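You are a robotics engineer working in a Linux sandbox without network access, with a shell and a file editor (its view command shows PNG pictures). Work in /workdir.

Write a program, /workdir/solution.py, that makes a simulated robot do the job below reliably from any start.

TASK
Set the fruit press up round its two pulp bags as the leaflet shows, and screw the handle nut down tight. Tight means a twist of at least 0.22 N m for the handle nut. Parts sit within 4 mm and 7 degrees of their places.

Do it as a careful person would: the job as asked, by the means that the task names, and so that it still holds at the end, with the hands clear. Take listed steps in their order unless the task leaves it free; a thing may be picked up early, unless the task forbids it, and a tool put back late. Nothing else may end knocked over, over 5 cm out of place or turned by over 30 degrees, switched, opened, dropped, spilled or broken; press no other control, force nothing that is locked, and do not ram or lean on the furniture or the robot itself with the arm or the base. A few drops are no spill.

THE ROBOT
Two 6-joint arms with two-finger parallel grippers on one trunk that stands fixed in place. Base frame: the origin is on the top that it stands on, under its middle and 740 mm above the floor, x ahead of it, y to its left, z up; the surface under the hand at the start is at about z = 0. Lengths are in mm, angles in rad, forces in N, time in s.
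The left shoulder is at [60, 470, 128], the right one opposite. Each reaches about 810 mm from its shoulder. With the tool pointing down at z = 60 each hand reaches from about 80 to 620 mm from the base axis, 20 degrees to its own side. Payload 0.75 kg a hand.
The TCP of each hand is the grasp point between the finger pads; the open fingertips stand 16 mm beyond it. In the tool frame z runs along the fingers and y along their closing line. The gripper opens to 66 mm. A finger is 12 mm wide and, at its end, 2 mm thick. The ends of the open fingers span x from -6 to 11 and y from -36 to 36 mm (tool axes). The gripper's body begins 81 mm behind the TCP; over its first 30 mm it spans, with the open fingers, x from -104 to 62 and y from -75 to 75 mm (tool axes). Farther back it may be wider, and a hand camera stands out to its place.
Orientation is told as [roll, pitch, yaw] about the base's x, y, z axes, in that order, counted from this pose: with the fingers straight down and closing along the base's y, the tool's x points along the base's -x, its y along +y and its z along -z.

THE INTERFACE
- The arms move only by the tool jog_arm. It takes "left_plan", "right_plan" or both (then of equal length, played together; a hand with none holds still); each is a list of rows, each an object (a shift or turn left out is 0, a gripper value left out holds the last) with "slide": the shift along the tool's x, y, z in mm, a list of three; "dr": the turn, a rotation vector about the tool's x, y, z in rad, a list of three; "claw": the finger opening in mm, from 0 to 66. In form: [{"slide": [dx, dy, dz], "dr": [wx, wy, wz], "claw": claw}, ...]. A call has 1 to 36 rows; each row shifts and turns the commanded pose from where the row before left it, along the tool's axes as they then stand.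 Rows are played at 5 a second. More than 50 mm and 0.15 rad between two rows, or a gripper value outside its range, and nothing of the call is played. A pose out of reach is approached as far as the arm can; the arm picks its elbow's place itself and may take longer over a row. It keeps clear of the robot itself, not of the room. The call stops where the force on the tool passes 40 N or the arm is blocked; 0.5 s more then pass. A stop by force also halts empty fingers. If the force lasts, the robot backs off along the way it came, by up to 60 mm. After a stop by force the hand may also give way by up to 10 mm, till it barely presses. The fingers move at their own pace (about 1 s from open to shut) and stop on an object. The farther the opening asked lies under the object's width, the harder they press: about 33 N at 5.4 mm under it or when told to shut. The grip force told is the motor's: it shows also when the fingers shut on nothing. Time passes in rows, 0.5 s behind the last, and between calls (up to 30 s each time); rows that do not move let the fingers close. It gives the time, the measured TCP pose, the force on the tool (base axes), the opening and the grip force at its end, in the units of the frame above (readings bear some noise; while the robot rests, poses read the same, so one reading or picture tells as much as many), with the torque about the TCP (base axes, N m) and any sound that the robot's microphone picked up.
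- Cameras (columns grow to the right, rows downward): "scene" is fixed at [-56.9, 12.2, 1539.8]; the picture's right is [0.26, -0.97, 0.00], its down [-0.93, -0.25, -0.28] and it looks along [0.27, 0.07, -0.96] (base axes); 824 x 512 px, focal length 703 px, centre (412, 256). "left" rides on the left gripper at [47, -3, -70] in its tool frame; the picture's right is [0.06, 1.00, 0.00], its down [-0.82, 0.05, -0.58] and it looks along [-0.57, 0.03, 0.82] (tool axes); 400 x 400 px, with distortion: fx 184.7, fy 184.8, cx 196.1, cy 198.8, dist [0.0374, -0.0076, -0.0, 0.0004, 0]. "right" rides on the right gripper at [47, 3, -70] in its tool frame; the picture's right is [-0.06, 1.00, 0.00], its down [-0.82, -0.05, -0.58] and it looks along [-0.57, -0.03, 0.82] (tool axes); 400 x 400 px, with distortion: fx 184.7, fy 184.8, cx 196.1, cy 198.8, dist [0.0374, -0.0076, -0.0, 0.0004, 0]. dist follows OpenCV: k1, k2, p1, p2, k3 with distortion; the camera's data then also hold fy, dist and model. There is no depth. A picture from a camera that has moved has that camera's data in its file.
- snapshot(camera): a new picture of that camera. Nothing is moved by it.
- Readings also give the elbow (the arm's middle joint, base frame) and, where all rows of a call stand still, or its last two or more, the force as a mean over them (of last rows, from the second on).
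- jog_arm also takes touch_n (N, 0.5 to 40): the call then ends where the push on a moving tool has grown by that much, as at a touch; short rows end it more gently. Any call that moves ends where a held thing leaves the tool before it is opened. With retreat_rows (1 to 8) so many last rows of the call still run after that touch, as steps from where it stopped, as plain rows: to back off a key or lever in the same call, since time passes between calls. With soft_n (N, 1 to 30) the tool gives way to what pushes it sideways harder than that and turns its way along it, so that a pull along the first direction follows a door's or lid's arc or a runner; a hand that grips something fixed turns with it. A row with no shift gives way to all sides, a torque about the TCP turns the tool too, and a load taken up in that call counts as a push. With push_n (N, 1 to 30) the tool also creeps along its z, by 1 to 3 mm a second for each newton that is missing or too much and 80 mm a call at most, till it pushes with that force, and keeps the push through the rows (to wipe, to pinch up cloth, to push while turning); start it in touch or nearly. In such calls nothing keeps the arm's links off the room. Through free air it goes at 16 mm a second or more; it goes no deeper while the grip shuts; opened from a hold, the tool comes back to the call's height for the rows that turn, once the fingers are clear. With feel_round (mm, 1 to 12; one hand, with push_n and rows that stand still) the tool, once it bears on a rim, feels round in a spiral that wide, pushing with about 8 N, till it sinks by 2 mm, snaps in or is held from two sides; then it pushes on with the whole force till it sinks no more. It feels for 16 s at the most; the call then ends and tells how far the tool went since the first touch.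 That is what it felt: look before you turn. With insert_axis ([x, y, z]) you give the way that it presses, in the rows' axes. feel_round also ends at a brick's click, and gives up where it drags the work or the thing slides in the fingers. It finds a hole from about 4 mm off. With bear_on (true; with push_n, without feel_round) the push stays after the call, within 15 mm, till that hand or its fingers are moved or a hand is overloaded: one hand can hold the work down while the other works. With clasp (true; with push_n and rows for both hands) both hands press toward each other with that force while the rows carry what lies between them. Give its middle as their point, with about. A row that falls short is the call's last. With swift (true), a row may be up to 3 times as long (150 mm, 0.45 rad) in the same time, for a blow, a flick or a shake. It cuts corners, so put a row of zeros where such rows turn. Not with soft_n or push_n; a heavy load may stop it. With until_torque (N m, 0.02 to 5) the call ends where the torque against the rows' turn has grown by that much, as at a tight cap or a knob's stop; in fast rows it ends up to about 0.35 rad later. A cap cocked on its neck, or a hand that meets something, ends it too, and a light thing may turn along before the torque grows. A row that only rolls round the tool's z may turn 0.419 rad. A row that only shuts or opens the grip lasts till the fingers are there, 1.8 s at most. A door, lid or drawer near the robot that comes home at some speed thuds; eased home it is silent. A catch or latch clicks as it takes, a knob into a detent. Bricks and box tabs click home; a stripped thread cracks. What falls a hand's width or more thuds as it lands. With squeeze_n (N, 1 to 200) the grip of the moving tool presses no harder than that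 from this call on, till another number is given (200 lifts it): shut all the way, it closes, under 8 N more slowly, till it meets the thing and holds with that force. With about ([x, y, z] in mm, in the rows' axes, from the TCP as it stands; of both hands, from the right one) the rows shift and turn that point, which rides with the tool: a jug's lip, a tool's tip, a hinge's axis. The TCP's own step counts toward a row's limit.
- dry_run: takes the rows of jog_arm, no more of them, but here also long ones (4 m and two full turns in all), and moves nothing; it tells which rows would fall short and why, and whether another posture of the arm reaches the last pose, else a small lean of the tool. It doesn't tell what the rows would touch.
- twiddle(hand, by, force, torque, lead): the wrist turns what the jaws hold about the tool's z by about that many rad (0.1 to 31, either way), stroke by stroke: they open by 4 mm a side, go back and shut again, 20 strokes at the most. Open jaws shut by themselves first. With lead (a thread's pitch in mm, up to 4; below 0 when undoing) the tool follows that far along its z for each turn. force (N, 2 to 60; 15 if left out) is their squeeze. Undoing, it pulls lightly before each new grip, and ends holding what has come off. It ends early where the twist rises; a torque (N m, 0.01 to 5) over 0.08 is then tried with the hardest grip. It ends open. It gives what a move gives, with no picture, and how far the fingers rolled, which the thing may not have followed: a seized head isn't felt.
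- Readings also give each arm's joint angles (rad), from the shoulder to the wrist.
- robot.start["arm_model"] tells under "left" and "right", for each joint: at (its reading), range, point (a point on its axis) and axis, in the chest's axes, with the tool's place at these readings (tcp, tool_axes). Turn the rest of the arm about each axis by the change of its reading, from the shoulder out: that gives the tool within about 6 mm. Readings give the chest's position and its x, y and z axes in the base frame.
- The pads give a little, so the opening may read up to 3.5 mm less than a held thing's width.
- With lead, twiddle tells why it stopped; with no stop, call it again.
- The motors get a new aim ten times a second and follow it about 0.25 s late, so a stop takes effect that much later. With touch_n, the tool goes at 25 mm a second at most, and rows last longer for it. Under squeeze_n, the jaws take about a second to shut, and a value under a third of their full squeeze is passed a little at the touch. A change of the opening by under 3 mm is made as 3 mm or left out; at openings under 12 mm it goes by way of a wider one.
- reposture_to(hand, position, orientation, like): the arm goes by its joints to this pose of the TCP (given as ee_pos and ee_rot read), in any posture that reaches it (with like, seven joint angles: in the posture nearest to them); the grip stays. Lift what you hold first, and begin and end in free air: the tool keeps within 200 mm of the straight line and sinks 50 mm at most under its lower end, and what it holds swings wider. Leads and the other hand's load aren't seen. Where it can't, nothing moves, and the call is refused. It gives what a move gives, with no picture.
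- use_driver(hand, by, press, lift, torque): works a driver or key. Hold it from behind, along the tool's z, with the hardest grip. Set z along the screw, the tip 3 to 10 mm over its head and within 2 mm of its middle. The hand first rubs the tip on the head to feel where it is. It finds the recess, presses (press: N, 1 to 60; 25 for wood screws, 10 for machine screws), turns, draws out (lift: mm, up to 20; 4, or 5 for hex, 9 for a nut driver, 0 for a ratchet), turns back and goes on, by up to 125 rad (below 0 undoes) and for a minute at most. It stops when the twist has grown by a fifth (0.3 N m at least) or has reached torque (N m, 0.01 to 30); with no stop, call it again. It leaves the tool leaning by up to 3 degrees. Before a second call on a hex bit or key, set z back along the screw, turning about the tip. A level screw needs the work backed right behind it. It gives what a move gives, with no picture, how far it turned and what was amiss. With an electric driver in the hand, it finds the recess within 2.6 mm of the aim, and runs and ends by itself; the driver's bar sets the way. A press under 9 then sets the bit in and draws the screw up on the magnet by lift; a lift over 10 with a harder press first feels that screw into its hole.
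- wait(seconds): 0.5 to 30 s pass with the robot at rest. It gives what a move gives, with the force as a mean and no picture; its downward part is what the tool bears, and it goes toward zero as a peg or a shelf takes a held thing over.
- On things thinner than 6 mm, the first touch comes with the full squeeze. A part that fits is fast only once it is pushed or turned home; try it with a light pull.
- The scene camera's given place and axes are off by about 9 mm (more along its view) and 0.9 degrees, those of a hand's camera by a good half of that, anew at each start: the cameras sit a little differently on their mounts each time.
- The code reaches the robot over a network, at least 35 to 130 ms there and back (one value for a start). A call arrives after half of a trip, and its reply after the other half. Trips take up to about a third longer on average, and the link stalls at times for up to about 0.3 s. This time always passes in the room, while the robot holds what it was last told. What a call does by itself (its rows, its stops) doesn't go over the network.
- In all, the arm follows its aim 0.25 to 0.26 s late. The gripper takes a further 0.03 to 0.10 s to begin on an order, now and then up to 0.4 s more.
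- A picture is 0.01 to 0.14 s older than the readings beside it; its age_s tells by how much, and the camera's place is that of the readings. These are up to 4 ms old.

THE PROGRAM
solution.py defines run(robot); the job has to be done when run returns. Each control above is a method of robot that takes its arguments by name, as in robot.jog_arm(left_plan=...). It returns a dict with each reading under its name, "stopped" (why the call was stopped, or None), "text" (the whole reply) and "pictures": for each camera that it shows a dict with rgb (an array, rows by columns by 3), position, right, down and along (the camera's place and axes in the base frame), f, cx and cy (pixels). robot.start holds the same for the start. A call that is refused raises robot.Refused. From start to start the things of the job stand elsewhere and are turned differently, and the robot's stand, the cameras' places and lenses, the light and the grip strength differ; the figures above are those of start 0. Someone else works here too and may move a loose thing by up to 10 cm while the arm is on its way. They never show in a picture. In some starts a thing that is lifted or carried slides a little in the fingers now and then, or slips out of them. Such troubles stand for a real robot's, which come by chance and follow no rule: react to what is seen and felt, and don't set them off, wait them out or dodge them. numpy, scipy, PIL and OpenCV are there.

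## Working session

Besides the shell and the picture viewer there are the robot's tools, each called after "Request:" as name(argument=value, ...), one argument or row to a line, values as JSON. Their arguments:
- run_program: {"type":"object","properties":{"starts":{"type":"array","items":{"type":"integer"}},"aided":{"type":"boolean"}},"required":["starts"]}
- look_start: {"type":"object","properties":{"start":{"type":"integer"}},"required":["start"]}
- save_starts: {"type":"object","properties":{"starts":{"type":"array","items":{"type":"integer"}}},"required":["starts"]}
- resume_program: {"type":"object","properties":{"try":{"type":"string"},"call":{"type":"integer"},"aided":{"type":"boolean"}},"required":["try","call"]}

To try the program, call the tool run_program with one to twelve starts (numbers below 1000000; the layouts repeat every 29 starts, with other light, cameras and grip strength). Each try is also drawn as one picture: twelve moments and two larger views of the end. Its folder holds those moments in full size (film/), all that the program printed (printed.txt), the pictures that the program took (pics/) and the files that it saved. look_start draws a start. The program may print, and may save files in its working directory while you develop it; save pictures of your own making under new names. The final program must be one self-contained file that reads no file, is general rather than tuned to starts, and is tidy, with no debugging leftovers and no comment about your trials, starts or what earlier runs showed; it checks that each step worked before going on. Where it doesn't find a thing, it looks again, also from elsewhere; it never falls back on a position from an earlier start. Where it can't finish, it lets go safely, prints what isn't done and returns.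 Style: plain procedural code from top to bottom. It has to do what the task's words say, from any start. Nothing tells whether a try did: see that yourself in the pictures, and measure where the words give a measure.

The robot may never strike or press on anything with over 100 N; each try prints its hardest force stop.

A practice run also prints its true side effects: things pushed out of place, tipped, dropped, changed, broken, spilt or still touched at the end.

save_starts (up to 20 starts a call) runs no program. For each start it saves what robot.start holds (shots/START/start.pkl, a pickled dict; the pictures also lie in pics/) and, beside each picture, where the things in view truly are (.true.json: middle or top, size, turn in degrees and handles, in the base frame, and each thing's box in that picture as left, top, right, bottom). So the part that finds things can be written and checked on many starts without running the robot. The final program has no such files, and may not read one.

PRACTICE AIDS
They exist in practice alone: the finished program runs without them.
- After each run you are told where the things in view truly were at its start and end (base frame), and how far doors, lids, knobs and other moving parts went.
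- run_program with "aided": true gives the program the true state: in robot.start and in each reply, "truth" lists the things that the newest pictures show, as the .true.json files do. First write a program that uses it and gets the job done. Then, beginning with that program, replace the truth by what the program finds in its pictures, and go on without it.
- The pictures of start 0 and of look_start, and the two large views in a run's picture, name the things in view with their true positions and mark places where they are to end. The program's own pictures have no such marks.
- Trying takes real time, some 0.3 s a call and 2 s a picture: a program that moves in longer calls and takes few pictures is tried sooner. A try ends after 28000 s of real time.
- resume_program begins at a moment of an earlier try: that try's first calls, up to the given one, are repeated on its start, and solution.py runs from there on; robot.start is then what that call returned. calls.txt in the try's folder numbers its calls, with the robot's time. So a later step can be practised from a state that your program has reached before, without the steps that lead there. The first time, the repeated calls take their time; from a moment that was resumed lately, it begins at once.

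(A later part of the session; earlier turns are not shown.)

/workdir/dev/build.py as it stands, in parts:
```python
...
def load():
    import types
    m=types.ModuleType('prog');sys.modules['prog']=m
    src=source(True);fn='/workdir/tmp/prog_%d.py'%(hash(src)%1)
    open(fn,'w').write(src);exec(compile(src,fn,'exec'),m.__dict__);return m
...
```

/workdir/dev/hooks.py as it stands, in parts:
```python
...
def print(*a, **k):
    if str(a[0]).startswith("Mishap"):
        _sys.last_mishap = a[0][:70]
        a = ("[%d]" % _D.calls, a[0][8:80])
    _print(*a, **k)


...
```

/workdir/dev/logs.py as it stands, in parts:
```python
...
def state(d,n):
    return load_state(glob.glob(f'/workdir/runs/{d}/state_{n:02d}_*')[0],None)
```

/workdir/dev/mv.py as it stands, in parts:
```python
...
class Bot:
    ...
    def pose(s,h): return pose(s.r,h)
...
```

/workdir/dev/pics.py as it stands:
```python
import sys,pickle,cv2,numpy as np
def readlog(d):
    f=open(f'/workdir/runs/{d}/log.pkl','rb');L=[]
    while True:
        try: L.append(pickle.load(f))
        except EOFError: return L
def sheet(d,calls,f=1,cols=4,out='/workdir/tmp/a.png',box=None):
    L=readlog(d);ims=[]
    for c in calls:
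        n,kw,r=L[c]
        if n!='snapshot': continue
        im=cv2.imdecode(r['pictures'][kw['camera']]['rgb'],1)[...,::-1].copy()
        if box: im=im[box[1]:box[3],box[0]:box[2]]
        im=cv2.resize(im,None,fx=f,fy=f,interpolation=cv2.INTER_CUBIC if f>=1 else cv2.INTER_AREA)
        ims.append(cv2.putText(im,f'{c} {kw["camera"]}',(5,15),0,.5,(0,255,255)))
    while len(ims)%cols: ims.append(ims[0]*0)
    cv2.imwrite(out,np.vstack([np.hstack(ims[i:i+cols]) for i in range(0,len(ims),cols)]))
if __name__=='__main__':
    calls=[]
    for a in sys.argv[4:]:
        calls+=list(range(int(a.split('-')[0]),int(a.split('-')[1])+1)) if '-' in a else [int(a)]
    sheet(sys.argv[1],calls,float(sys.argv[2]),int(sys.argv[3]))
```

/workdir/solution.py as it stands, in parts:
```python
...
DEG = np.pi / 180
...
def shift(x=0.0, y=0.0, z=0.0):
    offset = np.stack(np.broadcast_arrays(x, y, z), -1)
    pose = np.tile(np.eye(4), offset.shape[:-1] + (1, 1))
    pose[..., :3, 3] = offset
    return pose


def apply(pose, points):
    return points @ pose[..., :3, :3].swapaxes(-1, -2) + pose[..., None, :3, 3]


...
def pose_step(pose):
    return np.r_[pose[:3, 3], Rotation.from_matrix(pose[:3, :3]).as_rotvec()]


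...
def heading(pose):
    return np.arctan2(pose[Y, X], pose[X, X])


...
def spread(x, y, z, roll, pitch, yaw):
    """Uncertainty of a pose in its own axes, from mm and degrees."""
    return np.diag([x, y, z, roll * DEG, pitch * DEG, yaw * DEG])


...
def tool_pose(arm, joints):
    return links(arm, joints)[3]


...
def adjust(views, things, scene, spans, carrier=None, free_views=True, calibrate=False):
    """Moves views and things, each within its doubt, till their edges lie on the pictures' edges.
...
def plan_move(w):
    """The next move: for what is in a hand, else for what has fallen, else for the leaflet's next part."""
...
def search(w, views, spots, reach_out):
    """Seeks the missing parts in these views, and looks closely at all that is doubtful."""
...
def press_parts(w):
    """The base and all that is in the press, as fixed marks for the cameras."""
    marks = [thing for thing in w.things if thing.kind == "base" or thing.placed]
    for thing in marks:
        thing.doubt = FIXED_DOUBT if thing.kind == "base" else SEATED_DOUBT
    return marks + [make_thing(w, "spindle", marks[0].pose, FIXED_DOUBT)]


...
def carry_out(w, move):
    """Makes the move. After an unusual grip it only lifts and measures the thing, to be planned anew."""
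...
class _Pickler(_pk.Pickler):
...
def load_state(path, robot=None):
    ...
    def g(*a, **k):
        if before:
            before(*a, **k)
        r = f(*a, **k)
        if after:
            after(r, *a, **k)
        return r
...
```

```bash
cd /workdir; for s in 30 45 47 32 33 50 52 55 36 38; do grep -A14 "MOVE.*hoop" runs/020_start$s/trace.txt | grep -E "MOVE|fingers|fit" | head -3 | cut -c1-130; done; grep -h "MOVE.*hoop" runs/017_*/trace.txt | cut -c1-120; python dev/pics.py 020_start52 1 4 513 519-520; cp tmp/a.png tmp/b.png; python dev/pics.py 020_start36 1 4 543-544; python -c "
import cv2,numpy as np
a=cv2.imread('tmp/b.png');b=cv2.imread('tmp/a.png');print(a.shape,b.shape);cv2.imwrite('tmp/a.png',np.vstack([a[:,:1200],b[:,:1200]]) if a.shape[1]==b.shape[1] else np.hstack([a,b]))"
```

```text
[518 1018] ==== MOVE 20 hoop left press usual tilt 20/20 w 11 from [293. 525.   9.] to [426.  61. 151.] lift [ 0.  0. 38.] cpu 99
[524 1031] fingers left 0 -> 11.5
[528 1039] fit (0.3 0.4 -0.1 | 0.8 -0.4 -0.2) sup 0.57 n 1051 views 0.53/1740(-0.4 -0.8 -0.8 | -0.1 0.1 0.1) 0.55/1415(-0.1 -0.8 -
[495 1052] ==== MOVE 15 hoop left press usual tilt 20/20 w 11 from [334. 563.   9.] to [404. 102. 151.] lift [ 0.  0. 38.] cpu 112
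[502 1070] fingers left 0 -> 11.5
[506 1077] fit (-0.7 -1.2 -6.1 | 5.1 0.4 0.0) sup 0.72 n 531 views 0.65/1203(-0.6 1.5 0.7 | 0.2 0.1 -0.0) 0.68/1584(1.2 -1.1 -0.8 
[450 889] ==== MOVE 16 hoop left press usual tilt 20/20 w 11 from [266. 543.   9.] to [400. 102. 151.] lift [ 0.  0. 38.] cpu 85
[456 904] fingers left 0 -> 11.6
[460 913] fit (2.1 0.6 2.0 | -0.3 -0.1 -1.2) sup 0.53 n 936 views 0.44/1700(0.6 -1.4 -0.5 | -0.0 -0.1 -0.2) 0.62/1651(-2.1 0.3 0.0
[433 841] ==== MOVE 13 hoop left press usual tilt 10/10 w 11 from [252. 551.   9.] to [367. 103. 151.] lift [ 0.  0. 38.] cpu 105
[439 855] fingers left 0 -> 11.3
[443 862] fit (1.3 0.3 2.9 | 0.4 -0.2 -1.0) sup 0.74 n 957 views 0.58/1778(0.3 -1.2 -1.3 | -0.2 -0.1 -0.1) 0.72/1575(2.2 -0.2 0.6 
[422 790] ==== MOVE 15 hoop left press usual tilt 20/20 w 11 from [258. 454.   9.] to [398. -17. 151.] lift [ 0.  0. 38.] cpu 85
[428 805] fingers left 0 -> 11.4
[433 816] fit (-0.1 1.9 0.0 | 0.2 0.0 0.2) sup 0.74 n 967 views 0.56/1733(0.3 -1.8 -0.1 | -0.2 -0.0 -0.1) 0.69/1651(-2.1 2.0 1.4 |
[516 1047] ==== MOVE 20 hoop left press usual tilt 40/40 w 11 from [249. 343.   9.] to [ 392. -119.  151.] lift [ 0.  0. 38.] cpu 
[523 1069] fingers left 0 -> 11.6
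[527 1077] fit (0.6 2.6 0.2 | 0.0 0.1 -0.2) sup 0.66 n 942 views 0.57/1068(-0.1 -2.5 -0.1 | -0.1 -0.0 -0.0) 0.66/1663(-2.1 1.3 1.2
[510 1023] ==== MOVE 18 hoop left press usual tilt 10/10 w 11 from [237. 556.   9.] to [387. 106. 151.] lift [ 0.  0. 38.] cpu 103
[516 1038] fingers left 0 -> 11.6
[520 1046] fit (-2.0 -1.8 -0.5 | 0.4 0.2 0.7) sup 0.07 n 842 views 0.26/1819(-0.7 0.2 -0.1 | 0.1 0.0 -0.1) 0.44/1326(-0.9 1.0 -0.5
[431 800] ==== MOVE 16 hoop left press usual tilt 20/20 w 11 from [329. 560.   9.] to [420.  98. 151.] lift [ 0.  0. 38.] cpu 91
[437 814] fingers left 0 -> 11.6
[441 822] fit (-1.8 2.3 0.0 | -0.7 0.5 1.2) sup 0.07 n 978 views 0.26/1755(0.3 -0.6 -1.2 | 0.0 0.0 -0.1) 0.40/1618(0.2 -0.1 -0.5 |
[530 1066] ==== MOVE 18 hoop left press usual tilt 20/20 w 11 from [226. 592.   9.] to [411.  95. 151.] lift [ 0.  0. 38.] cpu 108
[539 1082] fingers left 0 -> 11.6
[554 1102] ==== MOVE 18 hoop left hand held tilt 20/79 w 14 from [413. 100. 286.] to [156. -55. 141.] lift [ 0.  0. 38.] cpu 111
[762 1755] ==== MOVE 24 hoop left press usual tilt 10/10 w 11 from [267. 561.   9.] to [407.  97. 151.] lift [ 0.  0. 38.] cpu 143
[768 1769] fingers left 0 -> 11.6
[772 1779] ==== MOVE 24 hoop left table held tilt 10/41 w 14 from [398. 169. 238.] to [130. 200.   0.] lift [ 0.  0. 87.] cpu 145
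[438 785] ==== MOVE 16 hoop left final tilt 20 w 11 from [292. 526.] to [426.  61.] cpu 63
[449 866] ==== MOVE 17 hoop left final tilt 10 w 11 from [332. 564.] to [404. 103.] cpu 69
[555 1070] ==== MOVE 20 hoop left final tilt 10 w 11 from [252. 569.] to [427. 107.] cpu 76
[355 624] ==== MOVE 13 hoop left final tilt 20 w 11 from [264. 559.] to [360.  44.] cpu 58
[372 663] ==== MOVE 14 hoop left final tilt 20 w 11 from [266. 560.] to [360.  44.] cpu 61
[403 707] ==== MOVE 15 hoop left final tilt 10 w 11 from [237. 557.] to [387. 107.] cpu 60
[392 682] ==== MOVE 14 hoop left final tilt 20 w 11 from [300. 590.] to [386. 109.] cpu 60
[424 706] ==== MOVE 15 hoop left final tilt 20 w 11 from [283. 422.] to [355. -52.] cpu 62
[437 793] ==== MOVE 15 hoop left final tilt 20 w 11 from [241. 597.] to [400.  99.] cpu 63
[479 877] ==== MOVE 16 hoop right final tilt 40 w 11 from [403.  97.] to [400.  99.] cpu 67
[544 985] ==== MOVE 18 hoop left final tilt 20 w 11 from [324. 493.] to [397.  45.] cpu 77
(400, 1600, 3) (400, 1600, 3)
```

View /workdir/tmp/a.png

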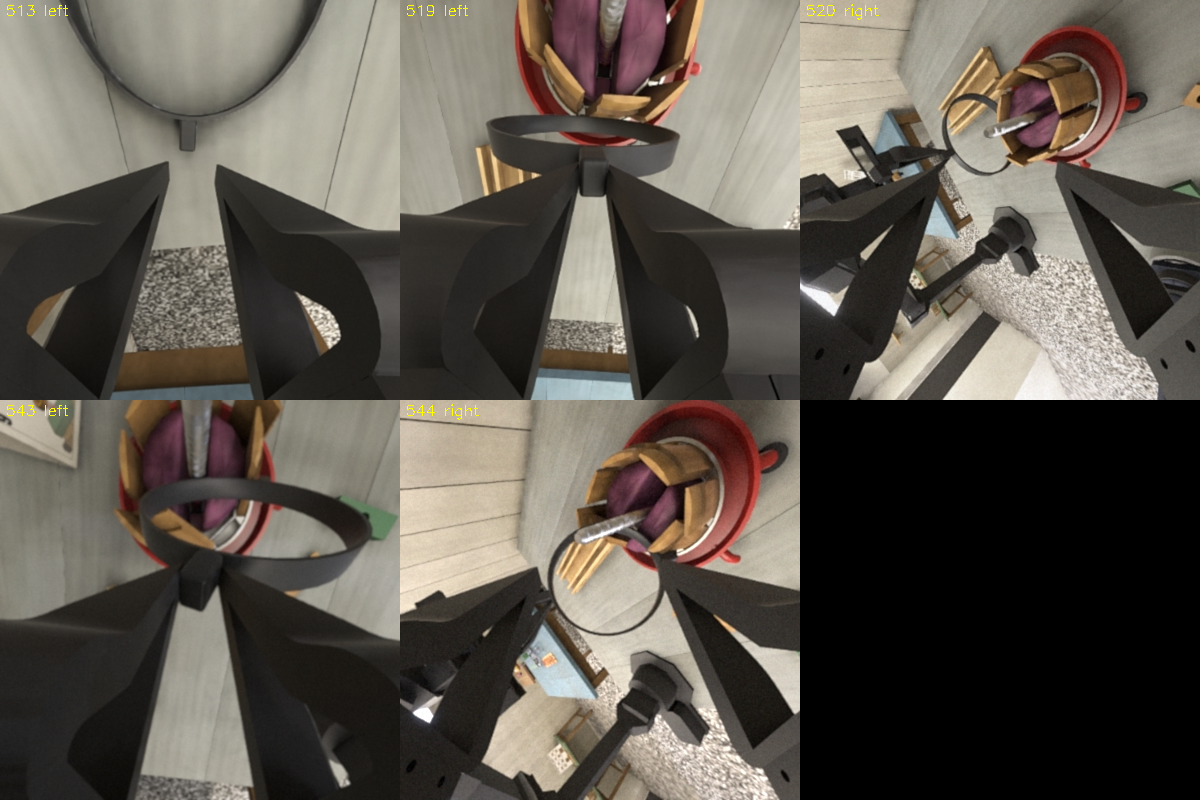

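```bash
cd /workdir; cat > tmp/a8.py <<'EOF'
import sys;sys.path.insert(0,'dev');sys.path.insert(0,'tmp')
import pickle,glob,re,numpy as np
def readlog(d):
    f=open(d+'/log.pkl','rb');L=[]
    while True:
        try: n,kw,r=pickle.load(f)
        except EOFError: return L
        r.pop('pictures',None);L.append((n,kw,r))
kind=sys.argv[1]
for d in sorted(glob.glob('runs/01[47]_*')+glob.glob('runs/020_*')):
    try: T=open(d+'/trace.txt').read().split('\n')
    except: continue
    i=[k for k,l in enumerate(T) if 'MOVE' in l and ' '+kind+' ' in l]
    if not i: continue
    L=readlog(d);T=T[i[0]:];h=T[0].split(kind)[1].split()[0]
    f=[l for l in T if 'fingers' in l and ' 0 ->' in l][0];c=int(f[1:].split()[0])
    fit=[l for l in T[:40] if ' fit ' in l or 'RECOV' in l][:1]
    print(d[5:],re.search(r'tilt \S+',T[0])[0],'gf',[(r[h+'_gripper_force'],r[h+'_grip_width']) for n,kw,r in L[c:c+5] if n=='jog_arm'][:4:3],'rows',[len(kw.get(h+'_plan',[])) for n,kw,r in L[c+1:c+5] if n=='jog_arm'],fit and fit[0].split('] ')[1][:52])
EOF
python tmp/a8.py hoop; diff <(grep -A3 '"hoop": \[(0' runs/017_start22/solution.py | head -1) <(grep -A3 '"hoop": \[(0' solution.py | head -1); grep -n "^PAD_CENTRE" runs/017_start22/solution.py solution.py
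```

```text
014_start14 tilt 10 gf [(30.0, 11.3)] rows [6, 23] fit (0.6 2.0 1.8 | 0.3 0.4 -0.4) sup 0.64 n 870 view
014_start15 tilt 30 gf [(33.7, 11.5), (32.4, 11.5)] rows [6, 36, 2] fit (1.6 2.0 0.5 | -0.3 -0.3 0.1) sup 0.71 n 510 vie
014_start3 tilt 30 gf [(28.1, 11.7), (28.5, 11.4)] rows [6, 2, 21] fit (0.9 1.6 0.2 | -0.7 -0.1 0.3) sup 0.54 n 855 vie
014_start4 tilt 20 gf [(24.6, 11.7)] rows [6, 33] fit (0.4 1.8 -0.9 | 0.4 -0.3 -0.3) sup 0.73 n 989 vi
014_start6 tilt 40 gf [(24.9, 11.5)] rows [6, 22] fit (-1.7 1.7 0.3 | -1.2 -0.5 0.6) sup 0.05 n 794 vi
017_start1 tilt 20 gf [(31.1, 11.6)] rows [6, 25] fit (0.0 1.6 -0.6 | -0.0 0.3 -0.2) sup 0.62 n 980 vi
017_start16 tilt 10 gf [(33.1, 11.6)] rows [6, 33] fit (-0.7 0.0 -5.7 | 4.7 0.1 -0.2) sup 0.70 n 957 vi
017_start19 tilt 10 gf [(32.6, 11.5)] rows [6, 27] fit (0.3 0.5 0.8 | 0.2 -0.2 -0.3) sup 0.68 n 917 vie
017_start20 tilt 20 gf [(32.8, 11.5)] rows [6, 25] RECOVER
017_start23 tilt 10 gf [(32.8, 11.5)] rows [6, 22] fit (-1.0 -0.8 0.9 | 0.3 -0.0 -0.2) sup 0.70 n 523 v
017_start24 tilt 20 gf [(33.0, 11.5), (33.0, 11.5)] rows [6, 36, 1] fit (-0.1 0.0 -0.7 | -1.8 -0.4 -0.0) sup 0.53 n 830 
017_start25 tilt 20 gf [(32.8, 11.5)] rows [6, 23] fit (0.0 1.7 -0.3 | -0.7 0.3 -0.0) sup 0.74 n 522 vi
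017_start27 tilt 20 gf [(24.8, 11.6)] rows [6, 36] fit (1.8 2.0 0.7 | -0.4 0.1 -0.4) sup 0.76 n 546 vie
017_start28 tilt 20 gf [(32.9, 11.5)] rows [6, 31] fit (0.6 0.4 1.4 | -0.6 -0.6 -0.2) sup 0.60 n 868 vi
020_start30 tilt 20/20 gf [(28.9, 11.5)] rows [6, 24] fit (0.3 0.4 -0.1 | 0.8 -0.4 -0.2) sup 0.57 n 1051 v
020_start32 tilt 10/10 gf [(33.1, 11.3)] rows [6, 23] fit (1.3 0.3 2.9 | 0.4 -0.2 -1.0) sup 0.74 n 957 vie
020_start33 tilt 20/20 gf [(32.9, 11.4), (32.9, 11.4)] rows [6, 36, 1] fit (-0.1 1.9 0.0 | 0.2 0.0 0.2) sup 0.74 n 967 view
020_start36 tilt 20/20 gf [(22.0, 11.6), (22.0, 17.0)] rows [6, 2, 33] fit (1.4 -0.2 2.1 | -0.1 0.1 -1.0) sup 0.04 n 985 vi
020_start38 tilt 10/10 gf [(25.8, 11.6), (26.3, 11.6)] rows [6, 24, 6] RECOVER [402.02 244.91 289.94
020_start45 tilt 20/20 gf [(32.8, 11.5)] rows [6, 26] fit (-0.7 -1.2 -6.1 | 5.1 0.4 0.0) sup 0.72 n 531 vi
020_start47 tilt 20/20 gf [(33.4, 11.6)] rows [6, 30] fit (2.1 0.6 2.0 | -0.3 -0.1 -1.2) sup 0.53 n 936 vi
020_start50 tilt 40/40 gf [(29.1, 11.6)] rows [6, 25] fit (0.6 2.6 0.2 | 0.0 0.1 -0.2) sup 0.66 n 942 view
020_start52 tilt 10/10 gf [(21.5, 11.6)] rows [6, 26] fit (-2.0 -1.8 -0.5 | 0.4 0.2 0.7) sup 0.07 n 842 vi
020_start55 tilt 20/20 gf [(20.9, 11.6)] rows [6, 25] fit (-1.8 2.3 0.0 | -0.7 0.5 1.2) sup 0.07 n 978 vie
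runs/017_start22/solution.py:1281:PAD_CENTRE = np.array([4, 0, 9.0])
solution.py:1452:PAD_CENTRE = np.array([4, 0, 9.0])
```

```bash
cd /workdir; python tmp/a8.py floor | cut -c1-170;  grep -A2 '"floor": \[(0' runs/017_start22/solution.py | head -3
```

```text
014_start14 tilt 30 gf [(30.2, 17.6)] rows [6, 25] fit (0.0 1.6 1.2 | -0.0 0.2 -0.1) sup 0.82 n 1375 vi
014_start15 tilt 30 gf [(33.3, 17.8), (32.8, 17.5)] rows [6, 2, 17] fit (-0.6 2.7 -1.7 | 0.1 0.3 0.4) sup 0.77 n 1439 vi
014_start3 tilt 30 gf [(27.8, 17.7)] rows [6, 15] fit (2.0 3.0 -2.1 | 0.2 0.3 -0.1) sup 0.81 n 1379 vi
014_start4 tilt 30 gf [(24.2, 17.7), (23.7, 17.7)] rows [6, 36, 17] fit (0.8 -2.6 0.8 | -0.3 0.1 0.5) sup 0.83 n 1524 vi
014_start6 tilt 30 gf [(25.3, 17.6), (24.4, 18.0)] rows [6, 3, 36, 13] RECOVER
017_start1 tilt 40 gf [(30.7, 17.7)] rows [6, 19] fit (0.7 1.2 -0.8 | -0.3 0.4 -0.3) sup 0.70 n 929 vi
017_start16 tilt 40 gf [(32.9, 17.8)] rows [6, 16] fit (-0.2 1.8 -0.8 | -0.3 0.2 -0.0) sup 0.64 n 892 v
017_start18 tilt 30 gf [(25.9, 6.2), (18.2, 0.0)] rows [6, 36, 14, 14] RECOVER
017_start19 tilt 30 gf [(33.4, 17.8)] rows [6, 24] fit (-0.6 3.1 0.4 | 1.4 0.1 0.4) sup 0.79 n 1426 vie
017_start20 tilt 30 gf [(33.0, 17.8), (32.8, 17.8)] rows [5, 2, 16] fit (-0.0 2.7 0.6 | 0.1 0.4 0.1) sup 0.91 n 1351 vie
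017_start22 tilt 30 gf [(28.0, 17.6), (28.5, 17.6)] rows [6, 2, 16] fit (1.5 3.3 0.7 | -0.1 0.3 0.1) sup 0.73 n 1247 vie
017_start23 tilt 30 gf [(32.8, 17.6)] rows [6, 20] fit (-0.5 2.6 1.1 | 0.3 0.4 -0.2) sup 0.80 n 1365 vi
017_start24 tilt 30 gf [(32.7, 17.6), (33.3, 17.6)] rows [6, 2, 17] fit (0.1 0.6 -1.6 | 0.1 0.3 0.1) sup 0.84 n 1197 vie
017_start25 tilt 30 gf [(33.1, 17.8), (32.9, 17.8)] rows [6, 36, 12] fit (-0.7 -2.4 -1.1 | 0.4 0.3 0.1) sup 0.84 n 1427 v
017_start26 tilt 40 gf [(32.8, 17.6)] rows [5, 16] fit (-0.2 1.1 0.6 | 0.0 0.1 0.2) sup 0.67 n 899 view
017_start27 tilt 30 gf [(24.9, 17.8)] rows [6, 22] fit (0.7 0.6 -1.4 | -0.7 0.4 -0.5) sup 0.86 n 1373 v
017_start28 tilt 30 gf [(33.2, 17.7)] rows [7, 18] RECOVER
020_start30 tilt 40/40 gf [(28.4, 17.6), (29.3, 17.6)] rows [6, 2, 23] fit (0.0 2.7 -1.2 | -0.0 0.6 -0.1) sup 0.63 n 971 vi
020_start32 tilt 40/40 gf [(33.9, 6.2)] rows [6, 20] fit (-2.4 5.5 -1.7 | 1.7 2.7 2.6) sup 0.65 n 812 vie
020_start33 tilt 30/30 gf [(32.8, 17.7), (32.5, 17.7)] rows [6, 36, 25] fit (0.2 -3.8 -0.3 | 0.2 0.4 0.3) sup 0.86 n 1405 vi
020_start35 tilt 40/40 gf [(23.0, 6.5), (23.2, 8.4)] rows [6, 2, 32] fit (-2.1 0.3 0.1 | 0.5 -0.7 -0.3) sup 0.27 n 817 vi
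020_start36 tilt 40/40 gf [(21.9, 6.4), (0.0, 66.0)] rows [6, 33, 36, 0] RECOVER [284.83 225.33 130.13
020_start38 tilt 40/40 gf [(25.9, 17.7)] rows [6, 20] fit (1.1 0.6 -0.4 | -0.4 0.3 -0.3) sup 0.67 n 922 vi
020_start45 tilt 40/40 gf [(33.1, 17.8)] rows [6, 18] fit (0.8 1.6 -1.3 | 0.1 0.0 0.1) sup 0.70 n 988 view
020_start47 tilt 30/30 gf [(33.1, 6.1), (33.3, 6.5)] rows [6, 36, 17] fit (-3.4 -3.7 -3.9 | -0.6 2.8 -0.5) sup 0.67 n 838 
020_start50 tilt 30/30 gf [(28.7, 6.2), (28.6, 7.0)] rows [6, 3, 36, 30] fit (-3.3 -0.8 -7.6 | -1.6 5.0 0.3) sup 0.49 n 940 v
020_start51 tilt 30/30 gf [(28.0, 17.8), (28.3, 17.8)] rows [6, 2, 18] fit (0.1 2.6 0.1 | -0.1 0.0 -0.0) sup 0.82 n 1408 vi
020_start52 tilt 30/30 gf [(21.8, 17.8)] rows [6, 20] fit (0.7 -1.5 -2.9 | -5.7 -1.6 -0.3) sup 0.54 n 1378
020_start55 tilt 40/40 gf [(21.0, 17.7), (0.0, 66.1)] rows [5, 20, 19, 0] RECOVER [396.12 386.27 130.91
    "floor": [(0, 34, 7.5, [-90], 17, 0), (0, -34, 7.5, [90], 17, 0),
              (78, 0, 10, [90, -90], 5, 3), (-78, 0, 10, [90, -90], 5, 3)],
    "bag": [(0.2 - y * y / 400, y, 73, [90, -90], 41 - y * y / 200, abs(y) / 20)
```

```bash
cd /workdir
grep -E "MOVE|locate|fingers|settle|RECOV|glide" runs/020_start38/trace.txt | awk -F'[][ ]' '$2>=120 && $2<=137' | cut -c1-165; grep -E "MOVE.*bag|fingers.* 0 ->" runs/020_start38/trace.txt | sed -n 5,24p | cut -c1-150;  echo; grep -E "MOVE.*bag|fingers.* 0 ->" runs/020_start50/trace.txt | sed -n 3,12p | cut -c1-150
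```

```text
[120 276]    glide 2 err [-0.3  0.4 -1. ] F [ 1.9 -1.  -4.2] Tz 0.02
[120 276] settle 3 calls 1.2
[121 277]    glide 9 err [ 1.9 -0.9  4.1] F [ 0.3 -0.7 -1.8] Tz 0.00
[122 278]    glide 5 err [ 0.2 -0.6 -0. ] F [ 0.6  0.7 -1.8] Tz -0.04
[123 279]    glide 5 err [-0.7 -0.3 -0.5] F [ 0.2  0.1 -2. ] Tz -0.02
[124 280]    glide 4 err [-0.4 -0.6  1.1] F [-0.4  1.4  2. ] Tz -0.02
[125 281] fingers left 50.195 -> 50.7
[126 283]    glide 55 err [ 1.2 -0.3  2.4] F [ 0.7 -0.9 -1.4] Tz 0.01
[128 283] ==== MOVE 4 bag left table AWKWARD slant 24 tilt 33/24 w 39 from [642. 120.  46.] to [155. 175.   0.] lift [ 0.  0. 38.] cpu 57
[131 297] locate (-1.0 -0.3 0.5 | -0.3 0.2 -1.0) merit 0.95
[132 298]    glide 35 err [0.5 1.1 1.9] F [-4.1  3.4 -0.7] Tz 0.06
[133 300]    glide 33 err [-1.1 -0.9 -0.9] F [-4.   3.8  1.3] Tz 0.03
[134 301]    glide 1 err [ 0.2 -0.4 -0. ] F [-4.2  3.9 -1. ] Tz 0.02
[134 301] settle 1 calls 0.8
[135 303] fingers left 0 -> 44.9
[136 304] fingers left 62.0 -> 61.9
[137 306]    glide 55 err [-0.8  1.6 -1.4] F [ 4.2 -4.2  0.2] Tz -0.05
[137 306] RECOVER [586.33 111.35 117.18] Mishap: the grip on a bag missed.
[107 258] fingers left 0 -> 39.4
[128 283] ==== MOVE 4 bag left table AWKWARD slant 24 tilt 33/24 w 39 from [642. 120.  46.] to [155. 175.   0.] lift [ 0.  0. 38.] cpu 57
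[135 303] fingers left 0 -> 44.9
[169 398] ==== MOVE 5 bag left table AWKWARD slant 24 tilt 38/30 w 39 from [640. 120.  46.] to [180. 200.   0.] lift [ 0.  0. 38.] cpu 64
[174 412] fingers left 0 -> 43.2
[209 516] ==== MOVE 6 bag left table AWKWARD slant 24 tilt 38/30 w 39 from [640. 120.  46.] to [155. 175.   0.] lift [ 0.  0. 38.] cpu 71
[215 535] fingers left 0 -> 47.9
[249 633] ==== MOVE 7 bag left table AWKWARD slant 24 tilt 38/30 w 41 from [640. 120.  46.] to [180. 200.   0.] lift [ 0.  0. 38.] cpu 77
[254 646] fingers left 0 -> 47.3
[292 748] ==== MOVE 8 bag left table AWKWARD slant 24 tilt 33/24 w 39 from [640. 121.  46.] to [155. 175.   0.] lift [ 0.  0. 38.] cpu 84
[300 764] fingers left 0 -> 44.2
[335 866] ==== MOVE 9 bag left table AWKWARD slant 24 tilt 38/30 w 39 from [643. 118.  46.] to [180. 200.   0.] lift [ 0.  0. 38.] cpu 91
[340 878] fingers left 0 -> 43.5
[374 979] ==== MOVE 10 bag left table AWKWARD slant 24 tilt 38/30 w 41 from [643. 118.  46.] to [155. 175.   0.] lift [ 0.  0. 38.] cpu 98
[382 999] fingers left 0 -> 44.9
[420 1099] ==== MOVE 11 bag left table AWKWARD slant 24 tilt 38/30 w 39 from [644. 118.  46.] to [180. 200.   0.] lift [ 0.  0. 38.] cpu 105
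[426 1113] fingers left 0 -> 42.2
[460 1209] ==== MOVE 12 bag left table AWKWARD slant 24 tilt 38/30 w 39 from [644. 118.  46.] to [180. 200.   0.] lift [ 0.  0. 38.] cpu 112
[468 1226] fingers left 0 -> 41.8
[471 1230] ==== MOVE 13 bag left table held tilt 37/48 w 44 from [639. 101.  85.] to [180. 200.   0.] lift [ 0.  0. 38.] cpu 113

[88 240] fingers right 0 -> 40.2
[104 259] ==== MOVE 3 bag right table AWKWARD slant 24 tilt 38/30 w 41 from [606. -87.  46.] to [255. 100.   0.] lift [ 0.  0. 38.] cpu 54
[109 274] fingers right 0 -> 47.0
[148 384] ==== MOVE 4 bag right table AWKWARD slant 24 tilt 46/40 w 41 from [606. -85.  46.] to [255. 100.   0.] lift [ 0.  0. 38.] cpu 62
[154 402] fingers right 0 -> 47.6
[193 507] ==== MOVE 5 bag right table AWKWARD slant 12 tilt 51/50 w 39 from [606. -86.  46.] to [305. 125.   0.] lift [ 0.  0. 38.] cpu 69
[199 525] fingers right 0 -> 39.6
[202 528] ==== MOVE 6 bag right table held tilt 51/51 w 42 from [608. -80.  83.] to [305. 150.   0.] lift [ 0.  0. 38.] cpu 70
[217 551] ==== MOVE 7 bag left press usual tilt 40/40 w 39 from [304. 148.  45.] to [ 360. -118.   56.] lift [ 0.  0. 38.] cpu 72
[224 574] fingers left 0 -> 40.0
```

```bash
cd /workdir; cat > tmp/tt.sh <<'EOF'
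#!/bin/bash
# tt.sh RUN from to [grep -v pattern]
awk -F'[][ ]' -v a=$2 -v b=$3 '$2>=a && $2<=b' /workdir/runs/$1/trace.txt | grep -Ev "${4:-zzzz}" | sed -E 's/ views .*//; s/ cpu [0-9]+//; s/ +/ /g' | cut -c1-150
EOF
chmod +x tmp/tt.sh; tmp/tt.sh 020_start50 545 590 "route|settle|travel"; tmp/tt.sh 020_start50 615 760 "route|settle|travel|glide" | head -50
```

```text
[545 1096] glide 8 err [-0.6 0.3 -1.3] F [ 0.5 0.7 -1.9] Tz -0.04
[546 1097] glide 9 err [-0.4 -0.5 2.1] F [ 0.4 -0.5 -0.8] Tz -0.01
[547 1099] glide 7 err [-0.1 -0.4 -0.1] F [ 0.9 -0.4 -0.9] Tz -0.04
[548 1100] glide 3 err [-0.3 -0.9 3.3] F [1.3 0.2 1.3] Tz -0.07
[548 1100] lower True (0.4 1.1 2.1 | 0.9 0.3 -0.0)
[549 1100] fingers left 22.0 -> 21.6
[550 1103] glide 55 err [-1.2 -0.2 1.7] F [ 2.8 -3.1 -0.5] Tz 0.08
[552 1103] CHECK (0.2 0.2 -0.2 | -0.1 -0.1 -0.1) sup 0.62 n 637
[552 1103] fill 0.91 1.1
[552 1103] seated (0.2 0.2 -0.2 | -0.1 -0.1 -0.1)
[552 1103] ==== MOVE 21 board right press usual tilt 10/10 w 10 from [ 451. -376. 20.] to [ 362. -118. 148.] lift [ 0. 0. 38.]
[555 1110] locate (0.5 0.0 -0.2 | 0.1 0.1 -0.1) merit 0.88
[556 1112] glide 43 err [-0.5 1.3 0.5] F [1. 0.1 0.9] Tz 0.02
[557 1113] glide 22 err [-0.4 0. -1.1] F [-0.3 0.5 0.6] Tz 0.02
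[558 1114] fingers right 0 -> 8.8
[559 1116] glide 38 err [-0.2 -1.4 -0.7] F [ 0.5 -0.2 -3. ] Tz -0.02
[562 1121] fit (-1.3 -1.7 2.3 | 0.3 0.1 -0.7) sup 0.80 n 365
[563 1123] glide 3 err [-0.3 2.5 -1.8] F [1.3 0.9 0.9] Tz 0.01
[564 1124] glide 2 err [-0.2 -0.1 0.4] F [2.2 2.5 0.9] Tz 0.00
[565 1125] glide 26 err [ 0. -0.1 1.8] F [-2.4 -1.8 -0.8] Tz 0.01
[567 1125] fit (-0.1 -0.2 0.3 | -0.3 -0.0 0.0) sup 0.81 n 327
[568 1127] glide 1 err [2.2 2.2 2. ] F [-0.4 -0.4 1. ] Tz 0.02
[569 1128] glide 3 err [-1.5 -1.1 -3.5] F [ 0.3 1.5 -0.2] Tz 0.00
[570 1129] glide 3 err [-0.9 -0. 0.7] F [-1.7 -2.4 -1.1] Tz 0.01
[571 1130] glide 9 err [1. 1.6 4.3] F [-0.9 0.7 4.9] Tz -0.03
[572 1131] glide 5 err [0.2 1.3 1.3] F [2.7 2.8 7.4] Tz 0.02
[573 1132] glide 3 err [-0.6 0.4 3.6] F [2.7 4. 6.4] Tz 0.06
[574 1138] jiggle z 172.1
[575 1144] jiggle z 171.5
[575 1144] lower False (0.7 -0.4 23.2 | -0.6 0.7 0.5)
[576 1145] glide 9 err [-0.1 -1.4 -7.2] F [-3.6 -3. -1.8] Tz 0.05
[577 1146] glide 6 err [ 0.5 -0.6 -1.1] F [ 1.3 0.4 -2.6] Tz 0.02
[579 1146] fit (2.0 -0.9 1.2 | 1.5 0.2 2.0) sup 0.22 n 316
[581 1146] seek_load (0.8 0.3 0.2 | -0.6 18.2 -4.4)
[581 1146] fit (-0.2 -0.4 1.3 | -0.4 -0.7 1.0) sup 0.74 n 304
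[582 1153] glide 3 err [ 1.5 -0.3 0.1] F [ 3.4 2.3 -0.1] Tz 0.03
[584 1153] fit (0.5 -1.0 -0.9 | -0.5 0.8 0.3) sup 0.78 n 326
[585 1154] glide 1 err [-0.4 1.6 1.7] F [-0.8 -1.3 -2.3] Tz 0.00
[586 1155] glide 1 err [-0.2 0.2 1.8] F [-2.6 -1.4 -1.7] Tz -0.02
[587 1156] glide 1 err [-0. 0.9 -0.2] F [-0.4 0.1 -0.7] Tz 0.03
[588 1157] glide 9 err [1.1 1.9 4.7] F [-0.6 1.3 9.8] Tz -0.01
[589 1158] glide 4 err [0.4 0.8 4.1] F [-0.4 1.3 10.5] Tz -0.02
[590 1165] jiggle z 176.1
[618 1213] jiggle z 176.6
[620 1222] jiggle z 176.1
[620 1222] lower False (-0.6 -0.8 27.8 | -0.8 1.1 0.7)
[620 1222] RECOVER [ 364.67 -147.67 209.5 ] Mishap: a board does not go down into its place.
[623 1225] seek_load (1.1 -0.4 -0.1 | -0.0 4.0 0.8)
[623 1225] fit (-0.9 -0.5 0.8 | -0.1 -0.2 -0.1) sup 0.85 n 184
[623 1225] ==== MOVE 21 board right table held tilt 36/41 w 11 from [ 342. -120. 209.] to [205. 100. 0.] lift [ 0. 0. 38.]
[628 1243] fit (-1.5 1.5 0.2 | -0.1 1.1 -0.6) sup 0.90 n 437
[633 1247] fit (0.1 0.2 0.2 | -0.0 0.1 -0.1) sup 0.87 n 371
[638 1253] lower True (-0.0 -1.3 1.5 | -0.3 0.2 0.5)
[639 1254] fingers right 21.8 -> 21.6
[641 1256] locate (-1.4 2.0 0.5 | -0.1 0.1 0.4) merit 0.90
[659 1311] fill 0.87 3.2
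[659 1311] ==== MOVE 22 board right press usual tilt 20/20 w 10 from [207. 100. 20.] to [ 362. -118. 148.] lift [ 0. 0. 38.]
[662 1323] locate (0.4 -0.8 -1.2 | 0.1 0.0 0.2) merit 0.87
[665 1328] fingers right 0 -> 8.8
[669 1334] fit (0.1 -1.1 0.8 | -0.8 -1.7 -0.7) sup 0.75 n 283
[673 1338] fit (0.0 0.1 0.0 | -0.1 0.2 0.2) sup 0.71 n 306
[678 1344] lower True (-0.5 -0.1 1.4 | -0.3 0.5 0.3)
[679 1345] fingers right 20.8 -> 20.8
[682 1347] CHECK (-0.9 0.4 0.3 | 0.1 -0.3 0.8) sup 0.59 n 171
[682 1347] fill 0.84 1.0
[682 1347] seated (-0.9 0.4 0.3 | 0.1 -0.3 0.8)
[682 1347] ==== MOVE 23 board right press usual tilt 10/10 w 10 from [ 371. -545. 20.] to [ 421. -119. 148.] lift [ 0. 0. 38.]
[684 1354] locate (0.8 0.4 0.3 | -0.0 0.0 -0.4) merit 0.92
[687 1359] fingers right 0 -> 8.8
[691 1366] fit (2.2 1.3 1.6 | -0.4 -0.4 -0.8) sup 0.68 n 240
[695 1370] fit (-0.6 -0.3 -0.5 | -0.2 -0.1 -0.0) sup 0.65 n 290
[700 1381] jiggle z 174.4
[703 1389] jiggle z 164.6
[705 1391] lower False (4.2 -4.2 12.9 | 0.3 -0.7 -0.8)
[709 1394] fit (-1.4 1.7 -1.1 | 2.1 4.3 -1.7) sup 0.30 n 294
[711 1394] seek_load (1.2 1.0 -1.3 | -0.9 -7.0 0.7)
[711 1394] fit (1.2 0.9 0.4 | 1.1 -0.9 -1.2) sup 0.49 n 251
[718 1401] fit (0.8 0.3 0.2 | 0.8 -0.7 -1.5) sup 0.46 n 288
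[723 1412] jiggle z 168.7
[725 1420] jiggle z 166.8
[725 1420] lower False (2.4 -2.1 18.5 | 0.5 -0.7 -0.7)
[730 1423] fit (-1.1 0.4 1.1 | -0.8 1.1 1.8) sup 0.21 n 288
[732 1423] seek_load (1.8 1.0 -0.3 | -1.7 -12.7 -1.0)
[732 1423] fit (0.9 0.9 0.6 | 0.8 -0.0 -0.3) sup 0.52 n 258
[742 1436] fit (1.2 -1.0 -0.1 | 0.3 -0.1 -4.1) sup 0.52 n 262
[748 1443] RECOVER [ 413.89 -143.87 214.45] Mishap: the right arm was stopped in row 1 (right hand): the arm was b
[750 1446] seek_load (-0.4 0.1 0.1 | -0.8 -0.3 1.2)
[750 1446] fit (0.6 1.6 0.3 | -0.4 -0.2 -0.2) sup 0.76 n 138
[750 1446] ==== MOVE 23 board right table held tilt 11/11 w 11 from [ 444. -117. 220.] to [ 455. -375. 0.] lift [ 0. 0. 38.]
[755 1467] fit (-1.0 0.7 -0.7 | 0.5 1.0 0.5) sup 0.80 n 222
[759 1470] fit (-0.7 -0.3 -0.3 | -0.2 0.9 0.1) sup 0.77 n 229
```

```bash
cd /workdir; cat > tmp/jig.py <<'EOF'
import glob,re,sys,collections
C=collections.defaultdict(lambda:[0,0,0,[]])
for d in sorted(sum((glob.glob('runs/%s_*'%p) for p in sys.argv[1:]),[])):
    kind=None
    for l in open(d+'/trace.txt'):
        if 'MOVE' in l:
            p=l.split('MOVE')[1].split();kind=p[1] if p[3] in('press','final') else None;j=0
            if kind:C[kind][0]+=1
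        elif kind and 'jiggle' in l and not j: j=1;C[kind][1]+=1;C[kind][3].append(d[6:8]+'_'+d[14:]+':'+l.split()[0][1:]+':'+l.split()[-1])
        elif kind and 'lower False' in l and j<2: j=2;C[kind][2]+=1
for k,v in C.items():print(k,v[:3],*v[3])
EOF
python tmp/jig.py 014 017 020; python dev/pics.py 020_start50 1 4 566-567 578-579 694-695 708-709
```

```text
floor [34, 5, 0] 14_4:84:51.4 14_6:77:2.2 17_1:73:52.5 17_24:77:52.0 20_52:73:51.5
bag [56, 2, 0] 17_24:106:56.8 17_24:139:65.1
stave [234, 12, 5] 14_15:247:68.5 14_15:400:60.4 17_1:309:62.5 17_19:180:59.5 17_19:218:60.2 17_27:418:69.3 17_28:255:70.0 20_30:326:56.4 20_33:320:71.2 20_36:510:69.1 20_45:489:67.1 20_55:274:63.0
hoop [34, 6, 4] 14_14:436:152.3 14_15:552:152.8 14_3:447:151.2 14_4:548:151.2 20_38:912:175.0 20_47:476:154.3
board [47, 22, 9] 14_14:528:155.9 14_15:609:172.7 14_4:578:147.9 14_4:602:154.4 17_1:517:166.4 17_23:447:173.2 17_23:478:166.7 17_24:471:166.6 17_24:518:169.6 17_25:498:175.9 17_28:589:167.6 17_28:619:174.5 20_32:480:157.8 20_32:503:168.8 20_38:958:175.3 20_38:1111:175.6 20_38:1207:176.1 20_45:540:170.4 20_47:515:177.1 20_50:574:172.1 20_50:700:174.4 20_50:825:153.2
block [51, 21, 18] 14_14:559:165.0 14_14:672:165.9 14_14:732:164.8 14_15:769:164.6 14_15:800:178.9 14_15:909:179.6 14_15:1022:165.0 14_15:1137:165.3 14_15:1250:164.7 14_15:1357:165.1 14_4:632:165.1 14_4:691:176.9 14_4:793:164.9 14_4:886:165.0 14_4:984:165.0 14_4:1072:174.5 14_4:1168:165.0 14_4:1253:164.8 14_4:1346:165.1 17_16:586:175.9 20_50:850:177.6
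plate [19, 3, 2] 14_14:801:199.1 14_14:906:199.1 14_14:1007:198.5
washer [23, 2, 1] 14_14:1036:221.0 20_45:734:228.3
nut [15, 1, 0] 20_45:763:244.5
```

View /workdir/tmp/a.png

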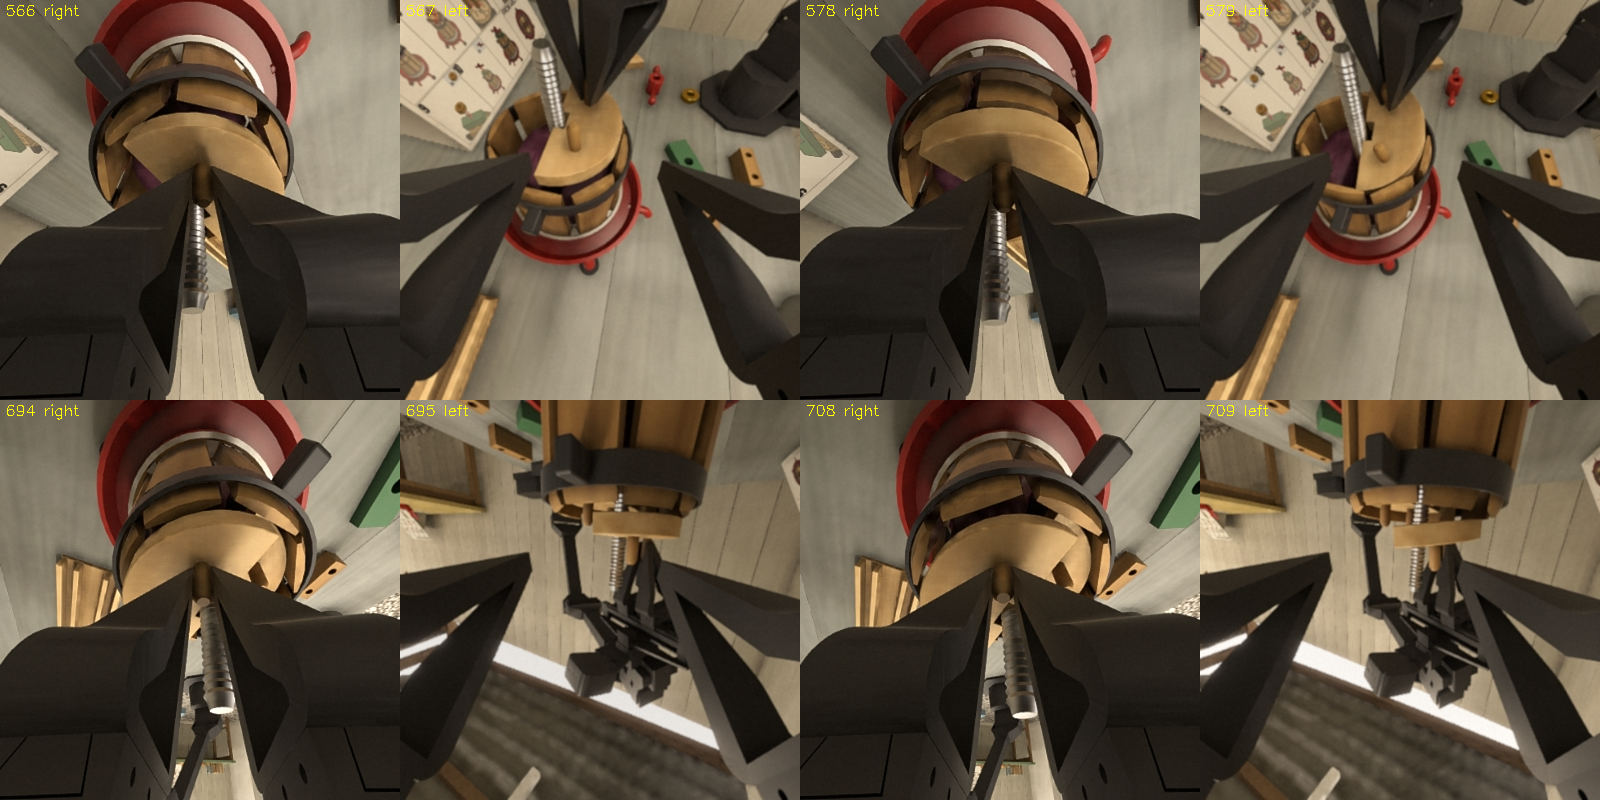

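```bash
cd /workdir; cat > dev/replay.py <<'EOF'
"""Replays a logged try through that try's own solution.py from a saved state."""
import pickle,glob,sys,types,cv2,re,numpy as np
class End(Exception): pass
def module(d):
    m=types.ModuleType('old');sys.modules['old']=m
    exec(compile(open(f'/workdir/runs/{d}/solution.py').read(),'old','exec'),m.__dict__);m.tr=m.say=lambda *a:None;return m
def readlog(d):
    f=open(f'/workdir/runs/{d}/log.pkl','rb');L=[]
    while True:
        try: L.append(pickle.load(f))
        except EOFError: return L
class Replay:
    Refused=End
    def __init__(s,L,c): s.L,s.c=L,c
    def __getattr__(s,name):
        def call(**kw):
            s.c+=1
            if s.c>=len(s.L) or s.L[s.c][0]!=name: raise End(s.c)
            r=dict(s.L[s.c][2]);r['pictures']={k:dict(p,rgb=cv2.imdecode(p['rgb'],1)) for k,p in r['pictures'].items()};return r
        return call
def states(d,pat):
    return [(f,int(re.search(r'_c(\d+)',f)[1])) for f in sorted(glob.glob(f'/workdir/runs/{d}/state_{pat}_c*.pkl'))]
EOF
cat > tmp/b1.py <<'EOF'
import sys;sys.path.insert(0,'dev')
from replay import *
m=module('020_start30');globals().update({k:v for k,v in vars(m).items() if k[0]!='_' and k not in('print','End','states')})
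for s in sys.argv[1:]:
  d='020_start'+s;L=readlog(d);T=open(f'runs/{d}/trace.txt').read().split('\n')
  for f,c in states(d,'??_board'):
    w=load_state(f,Replay(L,c));mv=m.plan_move(w)
    if not mv or mv.goal!='press': continue
    V=[];ftp=m.fit_to_press
    def f2(w,v,*a): ftp(w,v,*a);V[:]=v
    def low(w,arm,seat):
        b=arm.load;now=b.pose;b.pose=tool_pose(V[0].arm,V[0].joints)@arm.grip;was=b.pose
        marks=press_parts(w)
        for t in marks:
            if t.kind=='stave': t.doubt=spread(.5,.5,.3,.6,1.5,1)
            if t.kind=='hoop': t.doubt=spread(1,1,.3,.3,.3,1)
        for sp in ((4,2.5),(2,2)): adjust(V,[b]+marks,w.things,sp,V[0])
        b.pose=now@inv(was)@b.pose
        P=inv(seat@shift(-29.5));o=[];sk=apply(b.pose,b.shape.skin)
        for t in marks:
            if t.kind=='stave':
                a=round(heading(P@t.pose)/DEG/45)*45
                if abs(a)<=90:
                    top=apply(inv(w.tray)@t.pose,np.array([[-6.5,0,120.]]))[0]
                    loc=apply(inv(t.pose),sk*(1,1,0)+(0,0,w.tray[Z,3]+127));loc=loc[abs(loc[:,1])<21]
                    o.append((a,'%d:r%.1f g%.1f'%(a,norm(top[:2]),-6.5-loc[:,0].max())))
        k=[i for i,l in enumerate(T) if l.startswith('[%d '%(w.robot.c+1))][0];res=[]
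        for l in T[k:]:
            if 'jiggle' in l: res.append(l.split()[-1])
            if 'lower' in l: res.append(l.split()[3]);break
        e=pose_step(P@b.pose@shift(-29.5));g=inv(seat)@arm.tool
        print(s,w.robot.c,'err',e[:2].round(1),'peg %+.0f close %.0f'%(g[1,3],np.degrees(np.arctan2(g[1,1],g[0,1]))%180),*[x for _,x in sorted(o)],'=>',*res,flush=True);raise End
    m.fit_to_press,lw,m.lower=f2,m.lower,low
    try: m.carry_out(w,mv)
    except (End,RuntimeError): pass
    m.fit_to_press,m.lower=ftp,lw
EOF
(timeout 500 python tmp/b1.py 30 32 33 > tmp/o1.txt 2>&1 &  timeout 500 python tmp/b1.py 45 47 50 38 > tmp/o2.txt 2>&1; wait); cat tmp/o1.txt tmp/o2.txt | cut -c1-190
```

```text
30 560 err [-0.2  0.7] peg +27 close 150 -90:r60.5 g2.6 -45:r60.4 g2.6 0:r58.8 g0.4 45:r58.7 g-0.0 90:r59.3 g0.1 => True
30 582 err [-0.2 -0.3] peg -31 close 0 -90:r59.6 g0.9 -45:r59.6 g1.2 0:r60.3 g2.0 45:r60.7 g2.7 90:r60.9 g2.6 => True
32 475 err [-0.   0.7] peg +30 close 151 -90:r57.0 g-0.9 -45:r59.9 g2.1 0:r59.0 g0.3 45:r60.5 g1.8 90:r59.7 g0.5 => 157.8 True
32 500 err [ 0.5 -0.2] peg -30 close 150 -90:r60.1 g1.4 -45:r60.1 g1.3 0:r59.5 g0.5 45:r59.1 g0.6 90:r55.1 g-3.3 => 168.8 True
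33 511 err [0.2 0.8] peg +27 close 119 -90:r58.0 g0.2 -45:r59.4 g1.3 0:r59.7 g0.9 45:r58.9 g-0.2 90:r60.2 g0.9 => True
33 536 err [-0.2  0.1] peg -29 close 180 -90:r60.0 g1.6 -45:r60.3 g2.2 0:r60.1 g1.9 45:r58.0 g-0.3 90:r58.8 g0.2 => True
45 538 err [-0.2  1.3] peg +31 close 120 -90:r59.0 g1.8 -45:r59.0 g1.7 0:r59.5 g1.2 45:r59.0 g-0.2 90:r60.5 g0.7 => 170.4 True
45 565 err [0.1 0.3] peg -32 close 149 -90:r60.3 g2.0 -45:r59.6 g1.4 0:r61.4 g2.7 45:r60.8 g2.2 90:r59.8 g1.0 => True
47 513 err [ 0.8 -0.4] peg +28 close 150 -90:r59.6 g0.7 -45:r58.1 g-1.0 0:r58.7 g-0.6 45:r57.5 g-1.3 90:r58.6 g0.5 => 177.1 176.8 False
47 577 err [-0.7 -0.6] peg +30 close 150 -90:r59.5 g0.5 -45:r59.7 g1.4 0:r59.1 g1.3 45:r59.4 g1.8 90:r59.7 g1.8 => True
50 570 err [1.2 0. ] peg +26 close 151 -90:r59.8 g1.3 -45:r60.7 g1.6 0:r60.2 g0.6 45:r59.5 g0.4 90:r58.7 g0.0 => 172.1 171.5 False
50 673 err [0.7 0.2] peg -25 close 61 -90:r60.9 g2.6 -45:r60.5 g1.7 0:r59.6 g0.4 45:r59.3 g0.4 90:r58.6 g-0.1 => True
50 698 err [-0.6  0.1] peg -26 close 31 -90:r59.5 g1.1 -45:r57.0 g-0.8 0:r57.5 g-0.5 45:r55.5 g-2.5 90:r63.4 g4.8 => 174.4 164.6 False
50 820 err [-0.1  0.1] peg -31 close 1 -90:r59.3 g1.0 -45:r56.5 g-1.9 0:r61.0 g2.5 45:r60.4 g2.0 90:r61.0 g2.3 => 153.2 146.6 True
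38 955 err [0.4 0.2] peg +28 close 151 -90:r57.5 g-0.9 -45:r59.7 g1.1 0:r60.5 g1.6 45:r61.1 g2.3 90:r58.0 g-0.7 => 175.3 175.2 False
38 1108 err [ 0.7 -0.5] peg +27 close 150 -90:r54.8 g-4.4 -45:r60.2 g1.0 0:r60.7 g1.5 45:r61.4 g3.0 90:r57.9 g-0.2 => 175.6 175.7 False
38 1204 err [0.3 0.6] peg -25 close 31 -90:r60.4 g2.4 -45:r57.9 g-0.2 0:r60.8 g2.0 45:r62.0 g3.0 90:r60.3 g1.3 => 176.1 175.8 False
```

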